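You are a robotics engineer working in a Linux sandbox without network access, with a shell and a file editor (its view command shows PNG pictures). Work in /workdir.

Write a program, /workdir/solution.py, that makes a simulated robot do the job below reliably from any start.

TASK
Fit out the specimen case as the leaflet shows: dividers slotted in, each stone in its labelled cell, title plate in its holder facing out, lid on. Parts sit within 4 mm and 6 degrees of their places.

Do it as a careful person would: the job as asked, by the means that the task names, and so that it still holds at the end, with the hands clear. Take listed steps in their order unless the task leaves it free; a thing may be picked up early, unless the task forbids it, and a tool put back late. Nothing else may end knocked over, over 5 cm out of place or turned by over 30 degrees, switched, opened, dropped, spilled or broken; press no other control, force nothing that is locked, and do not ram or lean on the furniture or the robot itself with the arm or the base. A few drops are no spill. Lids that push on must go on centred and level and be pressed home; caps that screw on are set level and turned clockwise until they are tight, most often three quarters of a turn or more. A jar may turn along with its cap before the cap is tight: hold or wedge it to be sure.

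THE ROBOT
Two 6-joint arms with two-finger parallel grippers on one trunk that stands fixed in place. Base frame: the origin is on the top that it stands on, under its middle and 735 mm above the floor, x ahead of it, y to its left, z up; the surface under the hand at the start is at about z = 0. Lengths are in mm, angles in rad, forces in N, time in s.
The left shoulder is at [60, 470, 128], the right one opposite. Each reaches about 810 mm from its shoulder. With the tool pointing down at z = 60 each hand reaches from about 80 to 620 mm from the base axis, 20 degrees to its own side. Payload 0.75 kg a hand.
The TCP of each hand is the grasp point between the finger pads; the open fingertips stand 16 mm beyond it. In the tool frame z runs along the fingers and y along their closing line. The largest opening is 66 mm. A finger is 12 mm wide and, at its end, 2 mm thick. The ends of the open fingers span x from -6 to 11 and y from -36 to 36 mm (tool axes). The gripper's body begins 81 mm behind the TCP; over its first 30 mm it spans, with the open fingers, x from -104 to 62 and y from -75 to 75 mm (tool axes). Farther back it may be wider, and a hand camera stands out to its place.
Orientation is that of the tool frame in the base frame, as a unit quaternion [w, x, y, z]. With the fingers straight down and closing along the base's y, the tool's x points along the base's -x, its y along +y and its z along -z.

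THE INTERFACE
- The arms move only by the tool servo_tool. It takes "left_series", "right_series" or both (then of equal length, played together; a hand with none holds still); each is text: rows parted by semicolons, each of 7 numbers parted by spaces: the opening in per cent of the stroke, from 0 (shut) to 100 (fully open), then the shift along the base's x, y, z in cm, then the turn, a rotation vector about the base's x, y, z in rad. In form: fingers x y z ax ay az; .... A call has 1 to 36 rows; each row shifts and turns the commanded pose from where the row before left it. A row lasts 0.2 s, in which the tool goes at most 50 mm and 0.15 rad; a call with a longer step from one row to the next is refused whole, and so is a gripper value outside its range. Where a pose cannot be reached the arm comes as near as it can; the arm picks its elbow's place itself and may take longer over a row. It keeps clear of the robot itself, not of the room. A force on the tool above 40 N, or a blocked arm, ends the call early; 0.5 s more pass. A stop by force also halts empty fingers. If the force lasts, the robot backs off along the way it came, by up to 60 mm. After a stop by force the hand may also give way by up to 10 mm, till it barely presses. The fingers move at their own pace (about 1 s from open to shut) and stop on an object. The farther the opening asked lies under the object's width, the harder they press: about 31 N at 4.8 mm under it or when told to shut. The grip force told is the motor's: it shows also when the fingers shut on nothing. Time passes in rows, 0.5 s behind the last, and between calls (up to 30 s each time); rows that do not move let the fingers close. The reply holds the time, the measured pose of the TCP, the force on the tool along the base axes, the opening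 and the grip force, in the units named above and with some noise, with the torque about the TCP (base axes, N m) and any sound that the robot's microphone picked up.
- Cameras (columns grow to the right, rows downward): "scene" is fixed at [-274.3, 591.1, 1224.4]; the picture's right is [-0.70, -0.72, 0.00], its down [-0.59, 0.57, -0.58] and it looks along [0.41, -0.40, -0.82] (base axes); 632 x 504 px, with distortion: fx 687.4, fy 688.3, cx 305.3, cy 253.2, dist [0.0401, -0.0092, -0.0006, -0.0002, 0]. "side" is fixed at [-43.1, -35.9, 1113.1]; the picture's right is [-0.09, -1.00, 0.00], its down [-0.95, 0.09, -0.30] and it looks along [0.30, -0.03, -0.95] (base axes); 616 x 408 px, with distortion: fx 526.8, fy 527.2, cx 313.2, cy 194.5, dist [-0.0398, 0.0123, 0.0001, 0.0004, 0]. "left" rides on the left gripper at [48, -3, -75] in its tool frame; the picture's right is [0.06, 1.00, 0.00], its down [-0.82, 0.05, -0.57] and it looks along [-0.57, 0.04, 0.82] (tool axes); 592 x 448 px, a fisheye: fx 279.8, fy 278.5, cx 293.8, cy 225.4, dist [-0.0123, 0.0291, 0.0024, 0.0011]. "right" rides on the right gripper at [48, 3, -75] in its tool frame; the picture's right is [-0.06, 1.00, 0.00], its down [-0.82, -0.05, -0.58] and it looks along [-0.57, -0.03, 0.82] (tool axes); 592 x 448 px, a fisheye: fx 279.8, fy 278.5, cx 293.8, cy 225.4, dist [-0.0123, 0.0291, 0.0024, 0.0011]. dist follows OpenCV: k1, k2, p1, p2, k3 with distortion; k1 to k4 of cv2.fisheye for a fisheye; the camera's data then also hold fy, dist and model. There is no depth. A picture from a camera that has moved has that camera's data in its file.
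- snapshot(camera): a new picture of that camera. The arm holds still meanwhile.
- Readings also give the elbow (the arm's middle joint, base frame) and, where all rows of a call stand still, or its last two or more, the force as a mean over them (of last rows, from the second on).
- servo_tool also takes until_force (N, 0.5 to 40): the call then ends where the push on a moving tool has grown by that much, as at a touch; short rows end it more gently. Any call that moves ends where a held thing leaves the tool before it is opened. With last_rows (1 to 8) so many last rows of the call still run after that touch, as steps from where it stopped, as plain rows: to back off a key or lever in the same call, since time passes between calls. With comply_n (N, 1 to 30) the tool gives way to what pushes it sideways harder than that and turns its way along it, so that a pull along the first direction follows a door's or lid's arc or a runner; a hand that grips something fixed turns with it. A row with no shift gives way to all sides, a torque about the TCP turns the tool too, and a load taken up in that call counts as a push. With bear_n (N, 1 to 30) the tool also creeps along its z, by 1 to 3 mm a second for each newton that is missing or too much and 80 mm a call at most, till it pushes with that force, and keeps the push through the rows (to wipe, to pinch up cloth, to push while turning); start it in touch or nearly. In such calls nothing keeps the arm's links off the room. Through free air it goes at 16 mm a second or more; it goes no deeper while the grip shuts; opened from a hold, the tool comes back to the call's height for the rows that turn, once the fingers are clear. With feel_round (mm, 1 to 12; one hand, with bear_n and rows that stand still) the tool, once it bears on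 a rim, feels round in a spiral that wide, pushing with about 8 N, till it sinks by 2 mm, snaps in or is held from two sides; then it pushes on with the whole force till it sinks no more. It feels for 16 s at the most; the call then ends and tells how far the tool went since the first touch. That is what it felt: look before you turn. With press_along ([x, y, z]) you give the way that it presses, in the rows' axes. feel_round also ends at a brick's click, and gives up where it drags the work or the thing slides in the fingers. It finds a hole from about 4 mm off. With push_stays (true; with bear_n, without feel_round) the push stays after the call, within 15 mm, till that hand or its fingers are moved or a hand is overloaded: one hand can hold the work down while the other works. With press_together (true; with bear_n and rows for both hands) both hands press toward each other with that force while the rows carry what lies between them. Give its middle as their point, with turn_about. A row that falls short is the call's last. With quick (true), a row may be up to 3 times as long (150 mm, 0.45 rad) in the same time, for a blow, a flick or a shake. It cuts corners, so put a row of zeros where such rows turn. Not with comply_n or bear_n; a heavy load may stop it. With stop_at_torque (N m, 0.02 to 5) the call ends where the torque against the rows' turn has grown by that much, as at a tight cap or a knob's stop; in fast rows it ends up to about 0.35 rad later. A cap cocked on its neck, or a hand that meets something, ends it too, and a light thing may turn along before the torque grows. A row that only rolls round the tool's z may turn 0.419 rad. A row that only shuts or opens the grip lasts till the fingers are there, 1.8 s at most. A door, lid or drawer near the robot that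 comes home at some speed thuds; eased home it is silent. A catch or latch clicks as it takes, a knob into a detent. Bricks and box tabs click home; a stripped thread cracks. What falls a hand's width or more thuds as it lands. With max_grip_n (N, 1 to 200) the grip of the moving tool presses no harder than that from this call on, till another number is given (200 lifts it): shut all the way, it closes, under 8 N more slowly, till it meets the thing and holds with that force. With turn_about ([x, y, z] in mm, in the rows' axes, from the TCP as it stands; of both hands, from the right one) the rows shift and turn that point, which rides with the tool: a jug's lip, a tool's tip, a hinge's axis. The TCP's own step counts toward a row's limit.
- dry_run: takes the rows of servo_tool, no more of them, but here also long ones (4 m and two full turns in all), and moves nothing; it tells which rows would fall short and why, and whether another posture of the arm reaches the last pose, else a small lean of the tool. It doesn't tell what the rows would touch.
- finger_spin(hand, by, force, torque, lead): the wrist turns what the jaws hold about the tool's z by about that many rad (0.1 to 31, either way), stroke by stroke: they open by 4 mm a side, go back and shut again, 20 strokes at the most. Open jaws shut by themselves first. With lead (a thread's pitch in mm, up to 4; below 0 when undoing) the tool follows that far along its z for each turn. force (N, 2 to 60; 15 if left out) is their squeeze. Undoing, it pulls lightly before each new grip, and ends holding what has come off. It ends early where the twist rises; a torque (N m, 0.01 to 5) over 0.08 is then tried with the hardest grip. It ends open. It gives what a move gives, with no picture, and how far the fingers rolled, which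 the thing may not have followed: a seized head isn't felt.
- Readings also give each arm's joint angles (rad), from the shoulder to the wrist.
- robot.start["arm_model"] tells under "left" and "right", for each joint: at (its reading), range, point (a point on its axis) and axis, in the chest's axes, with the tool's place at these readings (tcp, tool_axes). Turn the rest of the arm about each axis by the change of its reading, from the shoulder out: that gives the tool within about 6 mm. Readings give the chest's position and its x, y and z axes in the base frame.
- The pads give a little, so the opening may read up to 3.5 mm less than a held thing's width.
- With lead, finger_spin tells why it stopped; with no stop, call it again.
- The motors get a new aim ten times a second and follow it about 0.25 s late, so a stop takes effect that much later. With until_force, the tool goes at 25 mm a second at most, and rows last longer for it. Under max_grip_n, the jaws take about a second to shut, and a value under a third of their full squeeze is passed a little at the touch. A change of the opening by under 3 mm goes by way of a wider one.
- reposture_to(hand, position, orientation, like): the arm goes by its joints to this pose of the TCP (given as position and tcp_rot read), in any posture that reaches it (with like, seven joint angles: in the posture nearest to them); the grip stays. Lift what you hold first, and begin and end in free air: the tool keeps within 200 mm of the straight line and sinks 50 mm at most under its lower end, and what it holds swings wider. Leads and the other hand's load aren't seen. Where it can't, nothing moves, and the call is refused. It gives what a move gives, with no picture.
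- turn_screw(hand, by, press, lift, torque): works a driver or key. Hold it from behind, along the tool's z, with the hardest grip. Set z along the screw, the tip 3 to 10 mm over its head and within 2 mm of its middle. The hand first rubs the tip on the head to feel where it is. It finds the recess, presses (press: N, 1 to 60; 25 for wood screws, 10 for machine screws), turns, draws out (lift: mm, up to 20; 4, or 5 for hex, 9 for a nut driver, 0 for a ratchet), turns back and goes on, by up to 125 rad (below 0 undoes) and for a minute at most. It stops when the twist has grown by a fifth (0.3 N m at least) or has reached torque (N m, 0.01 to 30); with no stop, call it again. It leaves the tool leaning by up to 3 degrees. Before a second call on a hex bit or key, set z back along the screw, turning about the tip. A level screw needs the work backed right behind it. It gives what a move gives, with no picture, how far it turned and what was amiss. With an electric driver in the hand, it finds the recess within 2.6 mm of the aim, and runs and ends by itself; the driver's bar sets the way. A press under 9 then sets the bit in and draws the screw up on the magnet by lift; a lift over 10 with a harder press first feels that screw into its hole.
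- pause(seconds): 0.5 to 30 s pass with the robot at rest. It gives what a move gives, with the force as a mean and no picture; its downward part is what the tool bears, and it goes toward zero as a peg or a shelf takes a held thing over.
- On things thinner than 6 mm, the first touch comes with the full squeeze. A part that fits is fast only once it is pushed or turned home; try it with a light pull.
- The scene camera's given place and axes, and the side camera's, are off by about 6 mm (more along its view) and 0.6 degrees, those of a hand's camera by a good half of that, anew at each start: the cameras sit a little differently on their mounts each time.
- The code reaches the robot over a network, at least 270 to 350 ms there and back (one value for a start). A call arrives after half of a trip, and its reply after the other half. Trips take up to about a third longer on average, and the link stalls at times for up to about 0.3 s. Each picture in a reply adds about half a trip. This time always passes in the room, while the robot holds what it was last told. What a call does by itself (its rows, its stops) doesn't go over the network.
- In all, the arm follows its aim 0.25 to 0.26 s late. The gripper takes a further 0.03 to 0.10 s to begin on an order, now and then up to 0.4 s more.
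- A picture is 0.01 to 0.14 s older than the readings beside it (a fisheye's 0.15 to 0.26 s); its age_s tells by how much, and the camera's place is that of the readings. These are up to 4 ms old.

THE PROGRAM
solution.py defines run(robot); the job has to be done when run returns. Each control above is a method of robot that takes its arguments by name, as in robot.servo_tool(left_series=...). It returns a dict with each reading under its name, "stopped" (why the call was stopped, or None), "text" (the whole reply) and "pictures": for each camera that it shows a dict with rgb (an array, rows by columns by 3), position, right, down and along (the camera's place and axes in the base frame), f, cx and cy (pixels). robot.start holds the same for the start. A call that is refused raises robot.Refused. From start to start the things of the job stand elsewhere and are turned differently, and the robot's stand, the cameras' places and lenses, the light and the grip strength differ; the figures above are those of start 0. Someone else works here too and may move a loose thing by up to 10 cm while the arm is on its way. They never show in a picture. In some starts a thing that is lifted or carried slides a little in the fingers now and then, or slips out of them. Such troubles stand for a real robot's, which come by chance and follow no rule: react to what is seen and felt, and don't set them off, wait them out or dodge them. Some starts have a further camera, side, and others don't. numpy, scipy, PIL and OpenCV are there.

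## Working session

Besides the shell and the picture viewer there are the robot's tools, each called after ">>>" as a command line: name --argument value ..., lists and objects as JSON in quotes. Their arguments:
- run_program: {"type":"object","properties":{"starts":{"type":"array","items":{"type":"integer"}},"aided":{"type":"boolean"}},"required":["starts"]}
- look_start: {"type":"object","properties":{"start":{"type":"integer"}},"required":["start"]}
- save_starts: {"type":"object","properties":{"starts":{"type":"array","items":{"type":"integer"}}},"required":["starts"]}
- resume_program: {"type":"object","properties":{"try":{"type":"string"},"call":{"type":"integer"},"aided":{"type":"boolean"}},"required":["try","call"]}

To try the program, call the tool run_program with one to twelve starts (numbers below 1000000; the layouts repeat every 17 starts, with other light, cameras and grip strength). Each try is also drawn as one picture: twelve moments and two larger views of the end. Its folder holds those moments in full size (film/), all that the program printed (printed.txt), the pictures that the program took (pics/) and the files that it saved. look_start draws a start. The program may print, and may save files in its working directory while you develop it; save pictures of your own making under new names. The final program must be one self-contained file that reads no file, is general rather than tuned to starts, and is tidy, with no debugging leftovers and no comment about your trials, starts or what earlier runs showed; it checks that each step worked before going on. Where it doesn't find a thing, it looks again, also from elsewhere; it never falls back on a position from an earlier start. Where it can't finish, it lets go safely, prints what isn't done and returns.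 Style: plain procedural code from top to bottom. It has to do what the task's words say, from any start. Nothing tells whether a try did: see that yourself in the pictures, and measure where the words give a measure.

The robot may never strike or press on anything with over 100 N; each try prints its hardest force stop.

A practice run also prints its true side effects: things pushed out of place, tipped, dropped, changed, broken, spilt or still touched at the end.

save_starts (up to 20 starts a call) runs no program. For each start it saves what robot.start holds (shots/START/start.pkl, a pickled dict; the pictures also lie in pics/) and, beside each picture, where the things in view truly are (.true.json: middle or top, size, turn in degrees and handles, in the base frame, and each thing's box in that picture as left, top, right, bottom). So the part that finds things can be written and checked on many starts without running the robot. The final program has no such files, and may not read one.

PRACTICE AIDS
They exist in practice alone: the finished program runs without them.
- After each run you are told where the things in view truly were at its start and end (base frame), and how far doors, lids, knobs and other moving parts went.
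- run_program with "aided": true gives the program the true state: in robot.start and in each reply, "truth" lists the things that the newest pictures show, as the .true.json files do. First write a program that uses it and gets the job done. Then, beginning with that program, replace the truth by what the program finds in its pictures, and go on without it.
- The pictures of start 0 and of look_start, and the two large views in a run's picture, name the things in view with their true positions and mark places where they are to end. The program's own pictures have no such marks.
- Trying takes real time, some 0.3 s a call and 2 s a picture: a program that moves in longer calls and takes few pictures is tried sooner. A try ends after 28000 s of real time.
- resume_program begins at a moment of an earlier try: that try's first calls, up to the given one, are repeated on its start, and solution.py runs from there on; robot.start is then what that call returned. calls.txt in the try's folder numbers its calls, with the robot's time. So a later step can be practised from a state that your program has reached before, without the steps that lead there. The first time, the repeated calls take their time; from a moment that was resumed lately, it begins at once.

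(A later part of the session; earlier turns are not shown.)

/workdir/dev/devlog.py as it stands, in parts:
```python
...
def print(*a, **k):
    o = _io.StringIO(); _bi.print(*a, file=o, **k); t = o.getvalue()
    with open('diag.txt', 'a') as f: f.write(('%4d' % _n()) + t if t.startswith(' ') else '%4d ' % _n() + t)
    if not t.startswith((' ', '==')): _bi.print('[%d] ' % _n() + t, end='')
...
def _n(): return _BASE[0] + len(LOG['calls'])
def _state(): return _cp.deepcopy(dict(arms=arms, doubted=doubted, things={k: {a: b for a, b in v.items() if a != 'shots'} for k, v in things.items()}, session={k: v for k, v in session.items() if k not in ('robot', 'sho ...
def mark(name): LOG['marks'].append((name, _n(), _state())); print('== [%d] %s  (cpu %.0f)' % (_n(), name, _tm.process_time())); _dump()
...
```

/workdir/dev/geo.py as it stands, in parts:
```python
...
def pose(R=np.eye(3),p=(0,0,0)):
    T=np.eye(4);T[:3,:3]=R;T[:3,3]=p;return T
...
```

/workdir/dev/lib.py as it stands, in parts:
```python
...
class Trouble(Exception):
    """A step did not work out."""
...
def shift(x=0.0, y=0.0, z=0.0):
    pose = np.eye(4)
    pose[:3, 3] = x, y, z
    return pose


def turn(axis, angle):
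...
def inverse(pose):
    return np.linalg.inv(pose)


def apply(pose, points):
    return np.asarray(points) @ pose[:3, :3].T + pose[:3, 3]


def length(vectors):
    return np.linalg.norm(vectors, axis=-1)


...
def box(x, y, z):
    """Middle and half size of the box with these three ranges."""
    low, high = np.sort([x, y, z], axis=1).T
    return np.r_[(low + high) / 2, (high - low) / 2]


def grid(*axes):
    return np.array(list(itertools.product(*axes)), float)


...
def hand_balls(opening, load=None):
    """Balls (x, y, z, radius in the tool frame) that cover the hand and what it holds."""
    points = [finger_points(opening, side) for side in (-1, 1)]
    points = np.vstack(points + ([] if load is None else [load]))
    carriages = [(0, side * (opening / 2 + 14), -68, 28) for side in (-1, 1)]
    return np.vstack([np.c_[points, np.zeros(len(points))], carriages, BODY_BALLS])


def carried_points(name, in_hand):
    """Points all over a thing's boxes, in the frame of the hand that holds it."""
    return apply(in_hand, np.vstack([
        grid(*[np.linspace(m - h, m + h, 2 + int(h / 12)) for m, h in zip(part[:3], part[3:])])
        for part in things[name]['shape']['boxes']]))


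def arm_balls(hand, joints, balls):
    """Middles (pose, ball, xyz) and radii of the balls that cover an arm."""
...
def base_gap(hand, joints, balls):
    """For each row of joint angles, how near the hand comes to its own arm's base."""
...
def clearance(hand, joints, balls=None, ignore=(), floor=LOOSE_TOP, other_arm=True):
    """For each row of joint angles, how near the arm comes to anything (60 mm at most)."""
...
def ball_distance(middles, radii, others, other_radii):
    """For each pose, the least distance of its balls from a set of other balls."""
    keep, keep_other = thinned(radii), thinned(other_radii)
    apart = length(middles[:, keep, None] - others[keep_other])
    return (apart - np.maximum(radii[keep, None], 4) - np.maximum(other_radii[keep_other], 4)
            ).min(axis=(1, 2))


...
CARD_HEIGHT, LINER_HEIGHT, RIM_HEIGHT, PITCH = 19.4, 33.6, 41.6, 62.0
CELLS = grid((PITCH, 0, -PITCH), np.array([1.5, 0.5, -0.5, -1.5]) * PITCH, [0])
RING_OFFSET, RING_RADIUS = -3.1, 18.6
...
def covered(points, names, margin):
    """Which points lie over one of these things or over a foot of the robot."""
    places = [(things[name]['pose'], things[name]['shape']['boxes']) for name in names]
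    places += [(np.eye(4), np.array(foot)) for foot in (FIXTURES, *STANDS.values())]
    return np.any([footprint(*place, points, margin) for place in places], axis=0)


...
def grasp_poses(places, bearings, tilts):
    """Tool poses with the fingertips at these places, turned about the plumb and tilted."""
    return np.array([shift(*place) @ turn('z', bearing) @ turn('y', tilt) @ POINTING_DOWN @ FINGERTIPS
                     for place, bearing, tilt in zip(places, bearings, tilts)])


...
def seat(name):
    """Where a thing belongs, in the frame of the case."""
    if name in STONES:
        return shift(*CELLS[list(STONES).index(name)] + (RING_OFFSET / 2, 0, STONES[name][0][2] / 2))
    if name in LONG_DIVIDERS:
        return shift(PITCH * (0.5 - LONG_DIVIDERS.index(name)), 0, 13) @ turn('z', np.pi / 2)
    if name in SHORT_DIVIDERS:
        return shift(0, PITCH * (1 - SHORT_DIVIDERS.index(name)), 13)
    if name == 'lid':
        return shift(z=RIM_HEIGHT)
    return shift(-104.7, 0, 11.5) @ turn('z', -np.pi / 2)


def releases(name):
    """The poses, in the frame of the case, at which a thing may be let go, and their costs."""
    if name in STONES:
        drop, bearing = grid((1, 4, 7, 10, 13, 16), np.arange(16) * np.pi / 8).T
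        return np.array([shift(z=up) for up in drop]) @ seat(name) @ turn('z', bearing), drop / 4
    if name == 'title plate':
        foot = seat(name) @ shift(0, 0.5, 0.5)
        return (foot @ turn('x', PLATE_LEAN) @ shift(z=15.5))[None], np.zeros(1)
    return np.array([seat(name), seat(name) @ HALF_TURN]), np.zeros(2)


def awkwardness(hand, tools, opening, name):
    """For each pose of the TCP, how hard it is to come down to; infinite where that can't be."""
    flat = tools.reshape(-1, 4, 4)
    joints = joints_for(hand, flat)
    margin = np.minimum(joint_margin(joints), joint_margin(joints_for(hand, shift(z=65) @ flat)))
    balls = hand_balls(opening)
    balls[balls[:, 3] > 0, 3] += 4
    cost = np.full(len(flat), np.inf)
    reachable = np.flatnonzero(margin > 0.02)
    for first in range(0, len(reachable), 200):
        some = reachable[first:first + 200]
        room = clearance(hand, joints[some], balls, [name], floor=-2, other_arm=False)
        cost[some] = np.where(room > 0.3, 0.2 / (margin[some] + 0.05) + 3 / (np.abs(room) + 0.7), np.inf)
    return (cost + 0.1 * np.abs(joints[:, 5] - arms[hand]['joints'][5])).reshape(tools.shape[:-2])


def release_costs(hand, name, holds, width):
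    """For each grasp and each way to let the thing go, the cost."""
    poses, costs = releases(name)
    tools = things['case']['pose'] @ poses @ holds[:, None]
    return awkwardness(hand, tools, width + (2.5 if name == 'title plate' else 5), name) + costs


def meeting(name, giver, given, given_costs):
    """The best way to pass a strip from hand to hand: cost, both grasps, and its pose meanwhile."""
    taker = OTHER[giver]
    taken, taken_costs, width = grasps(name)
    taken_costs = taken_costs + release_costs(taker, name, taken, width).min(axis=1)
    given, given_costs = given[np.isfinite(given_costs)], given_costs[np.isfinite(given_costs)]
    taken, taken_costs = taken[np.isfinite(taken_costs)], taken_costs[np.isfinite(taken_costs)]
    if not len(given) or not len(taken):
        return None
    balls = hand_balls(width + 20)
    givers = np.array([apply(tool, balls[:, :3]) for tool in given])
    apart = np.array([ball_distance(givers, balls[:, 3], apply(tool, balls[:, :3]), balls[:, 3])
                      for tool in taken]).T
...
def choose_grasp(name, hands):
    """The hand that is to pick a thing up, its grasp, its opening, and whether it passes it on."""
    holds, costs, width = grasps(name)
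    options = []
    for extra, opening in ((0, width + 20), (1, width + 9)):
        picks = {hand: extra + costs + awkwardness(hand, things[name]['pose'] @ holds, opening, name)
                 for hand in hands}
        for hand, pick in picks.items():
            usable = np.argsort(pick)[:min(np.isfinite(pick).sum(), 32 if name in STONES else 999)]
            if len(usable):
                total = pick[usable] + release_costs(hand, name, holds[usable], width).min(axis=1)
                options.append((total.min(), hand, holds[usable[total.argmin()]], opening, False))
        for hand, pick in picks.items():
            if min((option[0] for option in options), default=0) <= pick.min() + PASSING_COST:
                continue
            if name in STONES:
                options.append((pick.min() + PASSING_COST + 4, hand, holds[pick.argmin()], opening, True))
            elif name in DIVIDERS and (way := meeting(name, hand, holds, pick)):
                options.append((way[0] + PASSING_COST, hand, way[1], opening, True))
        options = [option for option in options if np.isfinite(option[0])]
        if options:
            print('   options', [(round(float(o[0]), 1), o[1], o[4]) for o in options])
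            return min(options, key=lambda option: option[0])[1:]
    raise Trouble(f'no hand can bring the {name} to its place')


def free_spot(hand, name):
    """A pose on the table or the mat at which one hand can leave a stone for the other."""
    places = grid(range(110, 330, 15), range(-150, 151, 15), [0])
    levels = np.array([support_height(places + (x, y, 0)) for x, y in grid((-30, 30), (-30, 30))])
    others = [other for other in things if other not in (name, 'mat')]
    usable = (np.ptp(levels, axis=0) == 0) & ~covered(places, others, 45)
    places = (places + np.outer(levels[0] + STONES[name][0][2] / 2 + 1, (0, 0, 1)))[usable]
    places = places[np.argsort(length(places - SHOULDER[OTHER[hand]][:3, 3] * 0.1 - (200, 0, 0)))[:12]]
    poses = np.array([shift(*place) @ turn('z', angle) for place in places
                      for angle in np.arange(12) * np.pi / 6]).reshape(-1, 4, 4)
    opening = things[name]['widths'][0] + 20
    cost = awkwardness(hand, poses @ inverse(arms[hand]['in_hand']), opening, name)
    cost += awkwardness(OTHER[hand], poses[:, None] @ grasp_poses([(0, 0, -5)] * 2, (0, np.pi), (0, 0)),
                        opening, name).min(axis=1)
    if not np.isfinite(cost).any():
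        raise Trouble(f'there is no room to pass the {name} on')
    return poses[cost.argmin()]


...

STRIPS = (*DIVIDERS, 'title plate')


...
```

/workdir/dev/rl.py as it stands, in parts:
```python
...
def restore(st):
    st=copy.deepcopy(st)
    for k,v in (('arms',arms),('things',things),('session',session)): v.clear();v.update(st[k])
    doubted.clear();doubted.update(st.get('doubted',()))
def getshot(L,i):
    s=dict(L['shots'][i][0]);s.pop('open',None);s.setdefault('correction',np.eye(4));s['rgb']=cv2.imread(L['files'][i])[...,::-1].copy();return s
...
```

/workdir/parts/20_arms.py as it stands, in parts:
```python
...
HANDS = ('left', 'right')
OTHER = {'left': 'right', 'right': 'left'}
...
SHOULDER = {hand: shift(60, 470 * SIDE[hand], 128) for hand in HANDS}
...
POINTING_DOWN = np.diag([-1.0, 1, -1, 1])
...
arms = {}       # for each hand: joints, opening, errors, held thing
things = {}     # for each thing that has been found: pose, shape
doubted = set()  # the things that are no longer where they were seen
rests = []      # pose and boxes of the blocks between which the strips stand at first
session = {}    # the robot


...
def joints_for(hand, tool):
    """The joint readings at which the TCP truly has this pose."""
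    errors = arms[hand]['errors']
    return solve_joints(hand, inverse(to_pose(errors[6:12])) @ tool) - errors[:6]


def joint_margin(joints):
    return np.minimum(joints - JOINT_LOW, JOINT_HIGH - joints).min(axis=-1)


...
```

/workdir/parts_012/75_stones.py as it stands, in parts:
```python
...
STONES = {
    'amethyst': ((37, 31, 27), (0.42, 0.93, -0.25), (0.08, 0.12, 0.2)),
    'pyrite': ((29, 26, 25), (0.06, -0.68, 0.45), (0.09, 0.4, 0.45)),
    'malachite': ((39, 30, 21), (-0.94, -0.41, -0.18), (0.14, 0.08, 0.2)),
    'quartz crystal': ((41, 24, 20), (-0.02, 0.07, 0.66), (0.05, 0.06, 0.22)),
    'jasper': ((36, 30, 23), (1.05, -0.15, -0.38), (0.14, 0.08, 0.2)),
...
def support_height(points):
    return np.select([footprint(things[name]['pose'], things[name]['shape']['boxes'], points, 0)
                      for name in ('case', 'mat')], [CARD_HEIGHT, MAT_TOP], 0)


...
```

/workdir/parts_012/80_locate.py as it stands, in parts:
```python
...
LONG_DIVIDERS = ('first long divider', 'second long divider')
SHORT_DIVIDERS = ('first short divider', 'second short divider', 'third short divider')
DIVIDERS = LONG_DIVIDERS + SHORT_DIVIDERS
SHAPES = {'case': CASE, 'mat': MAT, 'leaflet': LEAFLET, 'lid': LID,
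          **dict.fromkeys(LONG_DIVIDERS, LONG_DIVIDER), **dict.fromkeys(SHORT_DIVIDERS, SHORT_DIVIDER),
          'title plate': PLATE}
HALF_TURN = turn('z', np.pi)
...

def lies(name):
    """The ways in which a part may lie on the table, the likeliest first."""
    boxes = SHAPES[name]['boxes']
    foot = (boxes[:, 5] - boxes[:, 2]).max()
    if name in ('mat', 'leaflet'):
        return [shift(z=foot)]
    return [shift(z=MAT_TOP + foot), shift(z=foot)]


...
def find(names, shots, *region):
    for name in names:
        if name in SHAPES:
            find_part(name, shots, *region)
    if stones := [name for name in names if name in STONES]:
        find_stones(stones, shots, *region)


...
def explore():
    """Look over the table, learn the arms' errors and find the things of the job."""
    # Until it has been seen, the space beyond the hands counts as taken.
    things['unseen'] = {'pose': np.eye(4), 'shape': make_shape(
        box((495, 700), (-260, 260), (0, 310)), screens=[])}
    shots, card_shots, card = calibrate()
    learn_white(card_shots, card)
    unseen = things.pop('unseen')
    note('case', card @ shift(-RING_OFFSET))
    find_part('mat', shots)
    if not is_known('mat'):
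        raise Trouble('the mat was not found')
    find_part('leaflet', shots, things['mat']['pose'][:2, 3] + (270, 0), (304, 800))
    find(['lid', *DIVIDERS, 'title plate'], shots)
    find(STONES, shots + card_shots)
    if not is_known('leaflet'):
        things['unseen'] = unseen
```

View /workdir/runs/012_start11/film.png

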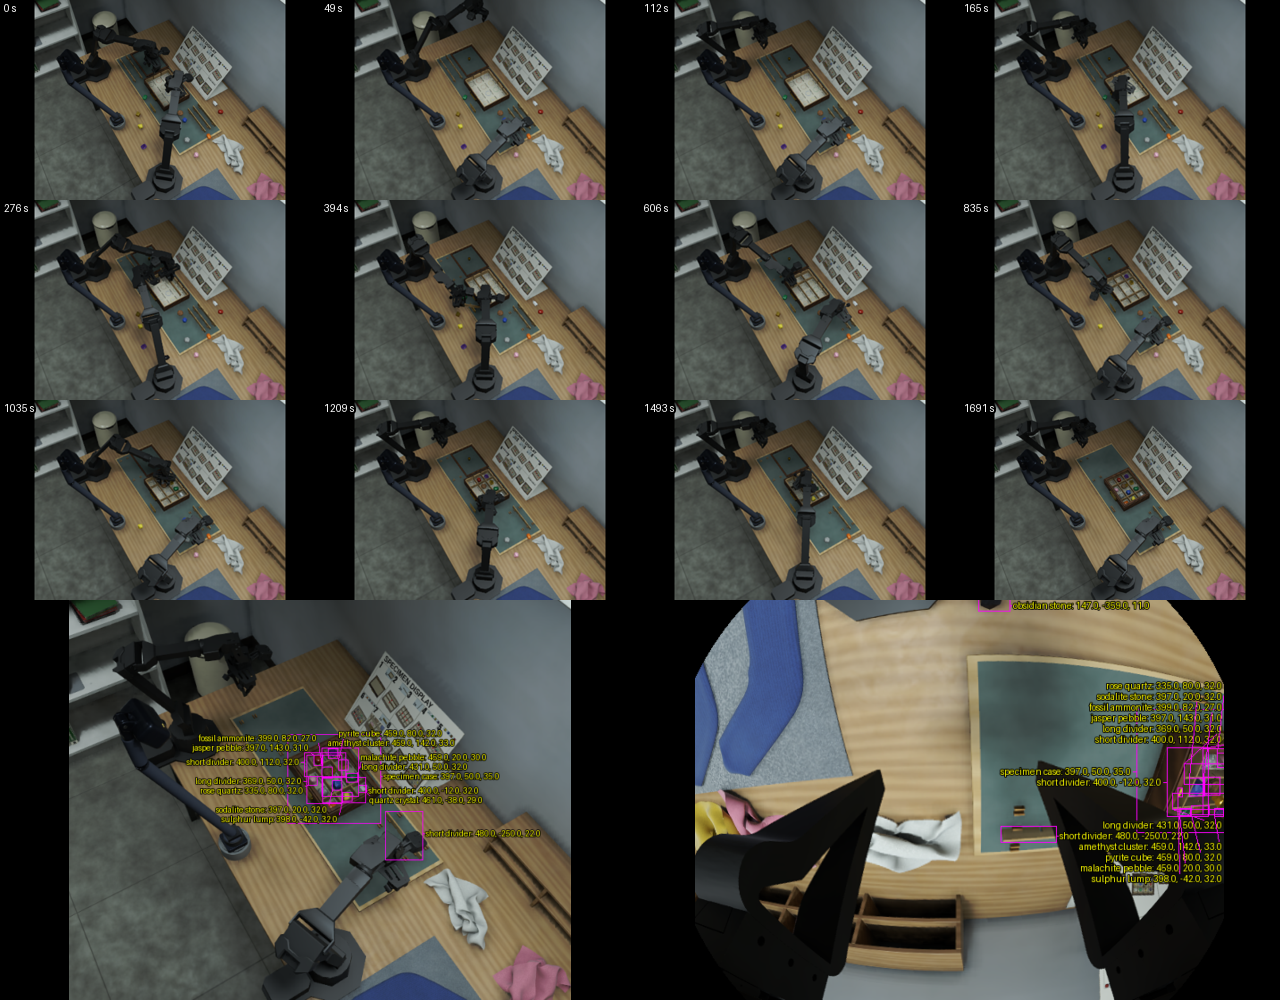

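```bash
cd /workdir; cat > parts/85_plan.py <<'EOF'
# --------------------------------------------------------------------------
# Choosing hands, grasps and ways to put things in
# --------------------------------------------------------------------------

FINGERTIPS = shift(-3, 0, -16)      # the TCP, seen from the middle of the fingertips
KNOB_WIDTH = 18.5
# The title plate is let go leaning out, so that a finger has room between it and the case.
PLATE_FOOT, PLATE_LEAN = np.array([-103.6, 0, 11]), np.radians(14)
PASSING_COST = 4.0


def grasp_poses(places, bearings, tilts):
    """Tool poses with the fingertips at these places, turned about the plumb and tilted."""
    return np.array([shift(*place) @ turn('z', bearing) @ turn('y', tilt) @ POINTING_DOWN @ FINGERTIPS
                     for place, bearing, tilt in zip(places, bearings, tilts)])


def stone_grasps(name):
    bearing, tilt, up = grid(np.arange(24) * np.pi / 12, np.linspace(-0.63, 0.63, 7), (0, 3, 6)).T
    holds = grasp_poses(np.outer(up - 0.56 * half_size(name)[2], (0, 0, 1)), bearing, tilt)
    widths = grip_widths(name, holds)
    return holds, (widths - widths.min()) / 2.5 + 2 * np.abs(tilt) + up ** 2 / 5


def knob_grasps():
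    bearing, tilt = grid(np.radians(range(0, 360, 15)), np.radians(range(-40, 41, 8))).T
    places = np.c_[-9 * np.sin(tilt) * np.cos(bearing), -9 * np.sin(tilt) * np.sin(bearing),
                   16 - 9 * np.cos(tilt)]
    return grasp_poses(places, bearing, tilt), 3 * np.abs(tilt)


def strip_grasps(name, roll=0.0):
    """Grasps from above on a strip that has rolled this far about its length."""
    half_length, _, half_height = np.abs(turn('x', roll)[:3, :3]) @ half_size(name)
    if name == 'title plate':
        offsets, depth = (-22, 0, 22), 7
    else:
        offsets, depth = np.array([-0.87, -0.65, -0.46, -0.24, 0, 0.24, 0.46, 0.65, 0.87]) * half_length, 16
    if half_height < 8:
        # It lies flat: the fingertips reach down beside it as far as there is room.
        along, bearing, tilt, up = grid(offsets[1:-1], (0, np.pi), np.radians(range(-30, 31, 15)),
                                        np.arange(0, 8, 1.2)).T
        heights = up - 4 - half_height + 5 * np.abs(np.sin(tilt))
    else:
        along, bearing, tilt, up = grid(offsets, (0, np.pi), np.radians(range(-40, 41, 10)), [0]).T
        heights = up + half_height - depth
    holds = turn('x', -roll) @ grasp_poses(np.c_[along, 0 * along, heights], bearing, tilt)
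    return holds, 2 * np.abs(along) / half_length + 2 * np.abs(tilt) + 1.2 * up


def grasps(name):
    """The TCP's poses on a thing as it lies, in the thing's frame, and the cost of each."""
    if name in STRIPS:
        return strip_grasps(name, roll_of(things[name]['pose']))
    return stone_grasps(name) if name in STONES else knob_grasps()


def grip_widths(name, holds):
    """How wide a thing is along the closing line of each grasp."""
    across = holds[..., :3, 1]
    if name in STONES:
        steps = np.rint(np.arctan2(-across[..., 0], across[..., 1]) * 24 / np.pi)
        return things[name]['widths'][steps.astype(int) % 24]
    return 2 * np.abs(across) @ half_size(name) if name in STRIPS else KNOB_WIDTH * length(across)


def seat(name):
    """Where a thing belongs, in the frame of the case."""
    if name in STONES:
        return shift(*CELLS[list(STONES).index(name)] + (RING_OFFSET / 2, 0, STONES[name][0][2] / 2))
    if name in LONG_DIVIDERS:
        return shift(PITCH * (0.5 - LONG_DIVIDERS.index(name)), 0, 13) @ turn('z', np.pi / 2)
    if name in SHORT_DIVIDERS:
        return shift(0, PITCH * (1 - SHORT_DIVIDERS.index(name)), 13)
    if name == 'lid':
        return shift(z=RIM_HEIGHT)
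    return shift(-104.7, 0, 13.5) @ turn('z', -np.pi / 2)


def releases(name):
    """The poses, in the frame of the case, at which a thing may be let go, and their costs."""
    if name in STONES:
        drop, bearing = grid((1, 4, 7, 10, 13, 16), np.arange(16) * np.pi / 8).T
        return np.array([shift(z=up) for up in drop]) @ seat(name) @ turn('z', bearing), drop / 4
    if name == 'title plate':
        leaning = shift(*PLATE_FOOT) @ turn('z', -np.pi / 2) @ turn('x', PLATE_LEAN) @ shift(z=15.5)
        return leaning[None], np.zeros(1)
    return np.array([seat(name), seat(name) @ HALF_TURN]), np.zeros(2)


def awkwardness(hand, tools, opening, name):
    """For each pose of the TCP, how hard it is to come down to; infinite where that can't be."""
    flat = tools.reshape(-1, 4, 4)
    joints = joints_for(hand, flat)
    margin = np.minimum(joint_margin(joints), joint_margin(joints_for(hand, shift(z=65) @ flat)))
    balls = hand_balls(opening)
    balls[balls[:, 3] > 0, 3] += 4
    cost = np.full(len(flat), np.inf)
    reachable = np.flatnonzero(margin > 0.02)
    for first in range(0, len(reachable), 200):
        some = reachable[first:first + 200]
        room = clearance(hand, joints[some], balls, [name], floor=-2 * (name not in STRIPS), other_arm=False)
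        cost[some] = np.where(room > 0.3, 0.2 / (margin[some] + 0.05) + 3 / (np.abs(room) + 0.7), np.inf)
        cost[some] += 12 * np.exp(-np.abs(base_gap(hand, joints[some], balls)) / 9)
    return (cost + 0.1 * np.abs(joints[:, 5] - arms[hand]['joints'][5])).reshape(tools.shape[:-2])


def release_costs(hand, name, holds):
    """For each grasp and each way to let the thing go, the cost."""
    poses, costs = releases(name)
    tools = things['case']['pose'] @ poses @ holds[:, None]
    opening = np.median(grip_widths(name, holds)) + (3 if name == 'title plate' else 5)
    return awkwardness(hand, tools, opening, name) + costs


def cheapest(costs, count):
    """Indices of the lowest finite costs."""
    return np.argsort(costs)[:min(count, np.isfinite(costs).sum())]


def meeting(name, giver, given, given_costs, direct=True):
    """The best way to pass a strip from hand to hand: cost, both grasps, and its pose meanwhile.

    Unless the way has to be direct, the taker may be one that has to pass the strip back.
    """
    taker = OTHER[giver]
    taken, taken_costs = strip_grasps(name)
    if direct:
        taken_costs = taken_costs + release_costs(taker, name, taken).min(axis=1)
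    giving, taking = cheapest(given_costs, 50), cheapest(taken_costs, 999)
    if not len(giving) or not len(taking):
        return None
    given, taken = given[giving], taken[taking]
    balls = hand_balls(grip_widths(name, given).max() + 20)
    givers = np.array([apply(tool, balls[:, :3]) for tool in given])
    apart = np.array([ball_distance(givers, balls[:, 3], apply(tool, balls[:, :3]), balls[:, 3])
                      for tool in taken]).T
    pairs = np.where(apart > 14, 10 / np.maximum(apart, 1), np.inf)
    pairs += given_costs[giving, None] + taken_costs[taking]
    first, second = np.unravel_index(cheapest(pairs.ravel(), 1500), pairs.shape)
    x, y, z, bearing = grid((230, 300, 370), (-70, 0, 70), (130, 190), np.radians(range(0, 360, 20))).T
    level = np.array([shift(*place) for place in zip(x, y, z)]) @ turn('z', bearing)
    ways = []
    for roll, pitch in np.radians([(0, 0), (45, 0), (-45, 0), (90, 0), (-90, 0), (0, 90), (0, -90)]):
        poses = level @ turn('x', roll) @ turn('y', pitch)
        margins = [joint_margin(joints_for(hand, poses[:, None] @ holds))
                   for hand, holds in ((giver, given), (taker, taken))]
        strain = [np.where(margin > 0.12, 0.2 / (np.abs(margin) + 0.05), np.inf) for margin in margins]
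        cost = strain[0][:, first] + strain[1][:, second] + pairs[first, second] + abs(roll) + abs(pitch)
        ways += [(cost[place, pair], given[first[pair]], taken[second[pair]], poses[place])
                 for place, pair in zip(*np.unravel_index(cheapest(cost.ravel(), 120), cost.shape))]
    for way in sorted(ways, key=lambda way: way[0]):
        joints = {giver: joints_for(giver, way[3] @ way[1]), taker: joints_for(taker, way[3] @ way[2])}
        (mine, radii), (theirs, _) = (arm_balls(hand, joints[hand], balls) for hand in HANDS)
        loaded = hand_balls(0, carried_points(name, inverse(way[1])))
        if (ball_distance(mine, radii, theirs[0], radii)[0] > 14
                and clearance(giver, joints[giver], loaded, [name], other_arm=False)[0] > 25
                and clearance(taker, joints[taker], balls, [name], other_arm=False)[0] > 25):
            return way
    return None


def choose_grasp(name, hands):
    """The hand that is to pick a thing up, its grasp, its opening, and whether it passes it on."""
    holds, costs = grasps(name)
    tools, widths = things[name]['pose'] @ holds, grip_widths(name, holds)
    for failed in failed_grasps:
        unlike = length(((tools - failed)[:, :3] * [60, 60, 60, 1]).reshape(-1, 12))
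        costs = costs + 5 * np.exp(-(unlike / 25) ** 2)
    options = []
    for opening in sorted({widths.min() + 20, widths.min() + 9, widths.max() + 9}, reverse=True):
        tight = np.where(opening - widths > 8.9, np.abs(opening - widths - 20) / 11, np.inf)
        picks = {hand: costs + tight + awkwardness(hand, tools, opening, name) for hand in hands}
        for hand, pick in picks.items():
            if len(usable := cheapest(pick, 32 if name in STONES else 200)):
                total = pick[usable] + release_costs(hand, name, holds[usable]).min(axis=1)
                options.append((total.min(), hand, holds[usable[total.argmin()]], opening, False))
        for hand, pick in picks.items():
            if min((option[0] for option in options), default=0) <= pick.min() + PASSING_COST:
                continue
            if name in STRIPS and (way := meeting(name, hand, holds, pick)):
                options.append((way[0] + PASSING_COST, hand, way[1], opening, True))
            else:
                detour = PASSING_COST + (4 if name in STONES else 20)
                options.append((pick.min() + detour, hand, holds[pick.argmin()], opening, True))
    options = [option for option in options if np.isfinite(option[0])]
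    print('   options', [(round(float(o[0]), 1), o[1], round(o[3]), o[4]) for o in options])
    if not options:
        raise Trouble(f'no hand can get hold of the {name}')
    return min(options, key=lambda option: option[0])[1:]


def free_spot(hand, name):
    """A pose on the table or the mat at which one hand can leave a thing for the other."""
    places = grid(range(110, 420, 15), range(-150, 151, 15), [0])
    levels = np.array([support_height(places + (x, y, 0)) for x, y in grid((-30, 30), (-30, 30))])
    others = [other for other in things if other not in (name, 'mat')]
    usable = (np.ptp(levels, axis=0) == 0) & ~covered(places, others, length(half_size(name)[:2]) + 22)
    places = (places + np.outer(levels[0] + foot_depth(name) + 1, (0, 0, 1)))[usable]
    places = places[np.argsort(length(places - SHOULDER[OTHER[hand]][:3, 3] * 0.1 - (200, 0, 0)))[:12]]
    poses = np.array([shift(*place) @ turn('z', angle) for place in places
                      for angle in np.arange(12) * np.pi / 6]).reshape(-1, 4, 4)
    opening = arms[hand]['grip'] + 22
    holds, costs = grasps(name)
    cost = awkwardness(hand, poses @ inverse(arms[hand]['in_hand']), opening, name)
    if np.isfinite(cost).any():
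        poses, cost = poses[cheapest(cost, 30)], cost[cheapest(cost, 30)]
        cost += awkwardness(OTHER[hand], poses[:, None] @ holds[cheapest(costs, 120)][::3], opening, name).min(axis=1)
    if not np.isfinite(cost).any():
        raise Trouble(f'there is no room to pass the {name} on')
    return poses[cost.argmin()]


EOF
python - <<'EOF'
p='/workdir/parts/20_arms.py';s=open(p).read()
s=s.replace('''session = {}    # the robot
''','''failed_grasps = []  # the poses of the TCP at which a grasp has failed
session = {}    # the robot, and the look of the title
''')
open(p,'w').write(s)
p='/workdir/parts/80_locate.py';s=open(p).read()
s=s.replace('''SHAPES = {''','''STRIPS = (*DIVIDERS, 'title plate')
SHAPES = {''')
s=s.replace('''def lies(name):
    """The ways in which a part may lie on the table, the likeliest first."""
    boxes = SHAPES[name]['boxes']
    foot = (boxes[:, 5] - boxes[:, 2]).max()
''','''def shape_of(name):
    return SHAPES.get(name) or things[name]['shape']


def half_size(name):
    return shape_of(name)['boxes'][0, 3:]


def foot_depth(name):
    """How far a thing reaches down from its frame."""
    return (shape_of(name)['boxes'][:, 5] - shape_of(name)['boxes'][:, 2]).max()


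def roll_of(pose):
    """How far a strip has rolled about its length from standing upright."""
    return np.arctan2(pose[2, 1], pose[2, 2])


def note_rest(name):
    """Enter the blocks between which a strip stands."""
    half_length, _, half_height = half_size(name)
    spans = [(-26, 26)] if name == 'title plate' else [
        (side * (half_length - 35), side * (half_length - 15)) for side in (-1, 1)]
    rests.append((things[name]['pose'] @ shift(z=-half_height),
                  np.array([box(span, (-8, 8), (0, 8)) for span in spans])))


def lies(name):
    """The ways in which a part may lie on the table, the likeliest first."""
    foot = foot_depth(name)
''')
s=s.replace('''    find(['lid', *DIVIDERS, 'title plate'], shots)
''','''    find(['lid', *STRIPS], shots)
    for name in filter(is_known, STRIPS):
        note_rest(name)
''')
open(p,'w').write(s)
p='/workdir/dev/devlog.py';s=open(p).read()
s=s.replace("dict(arms=arms, doubted=doubted,","dict(arms=arms, doubted=doubted, rests=rests, failed=failed_grasps,")
open(p,'w').write(s)
p='/workdir/dev/rl.py';s=open(p).read()
s=s.replace("    doubted.clear();doubted.update(st.get('doubted',()))\n","    doubted.clear();doubted.update(st.get('doubted',()));rests[:]=st.get('rests',[]);failed_grasps[:]=st.get('failed',[])\n")
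open(p,'w').write(s)
p='/workdir/parts/75_stones.py';s=open(p).read()
s=s.replace("'pyrite': ((29, 26, 25), (0.06, -0.68, 0.45), (0.09, 0.4, 0.45))","'pyrite': ((33, 27, 25), (0.07, -0.66, 0.3), (0.1, 0.35, 0.6))")
open(p,'w').write(s)
EOF
```

```text
(no output)
```

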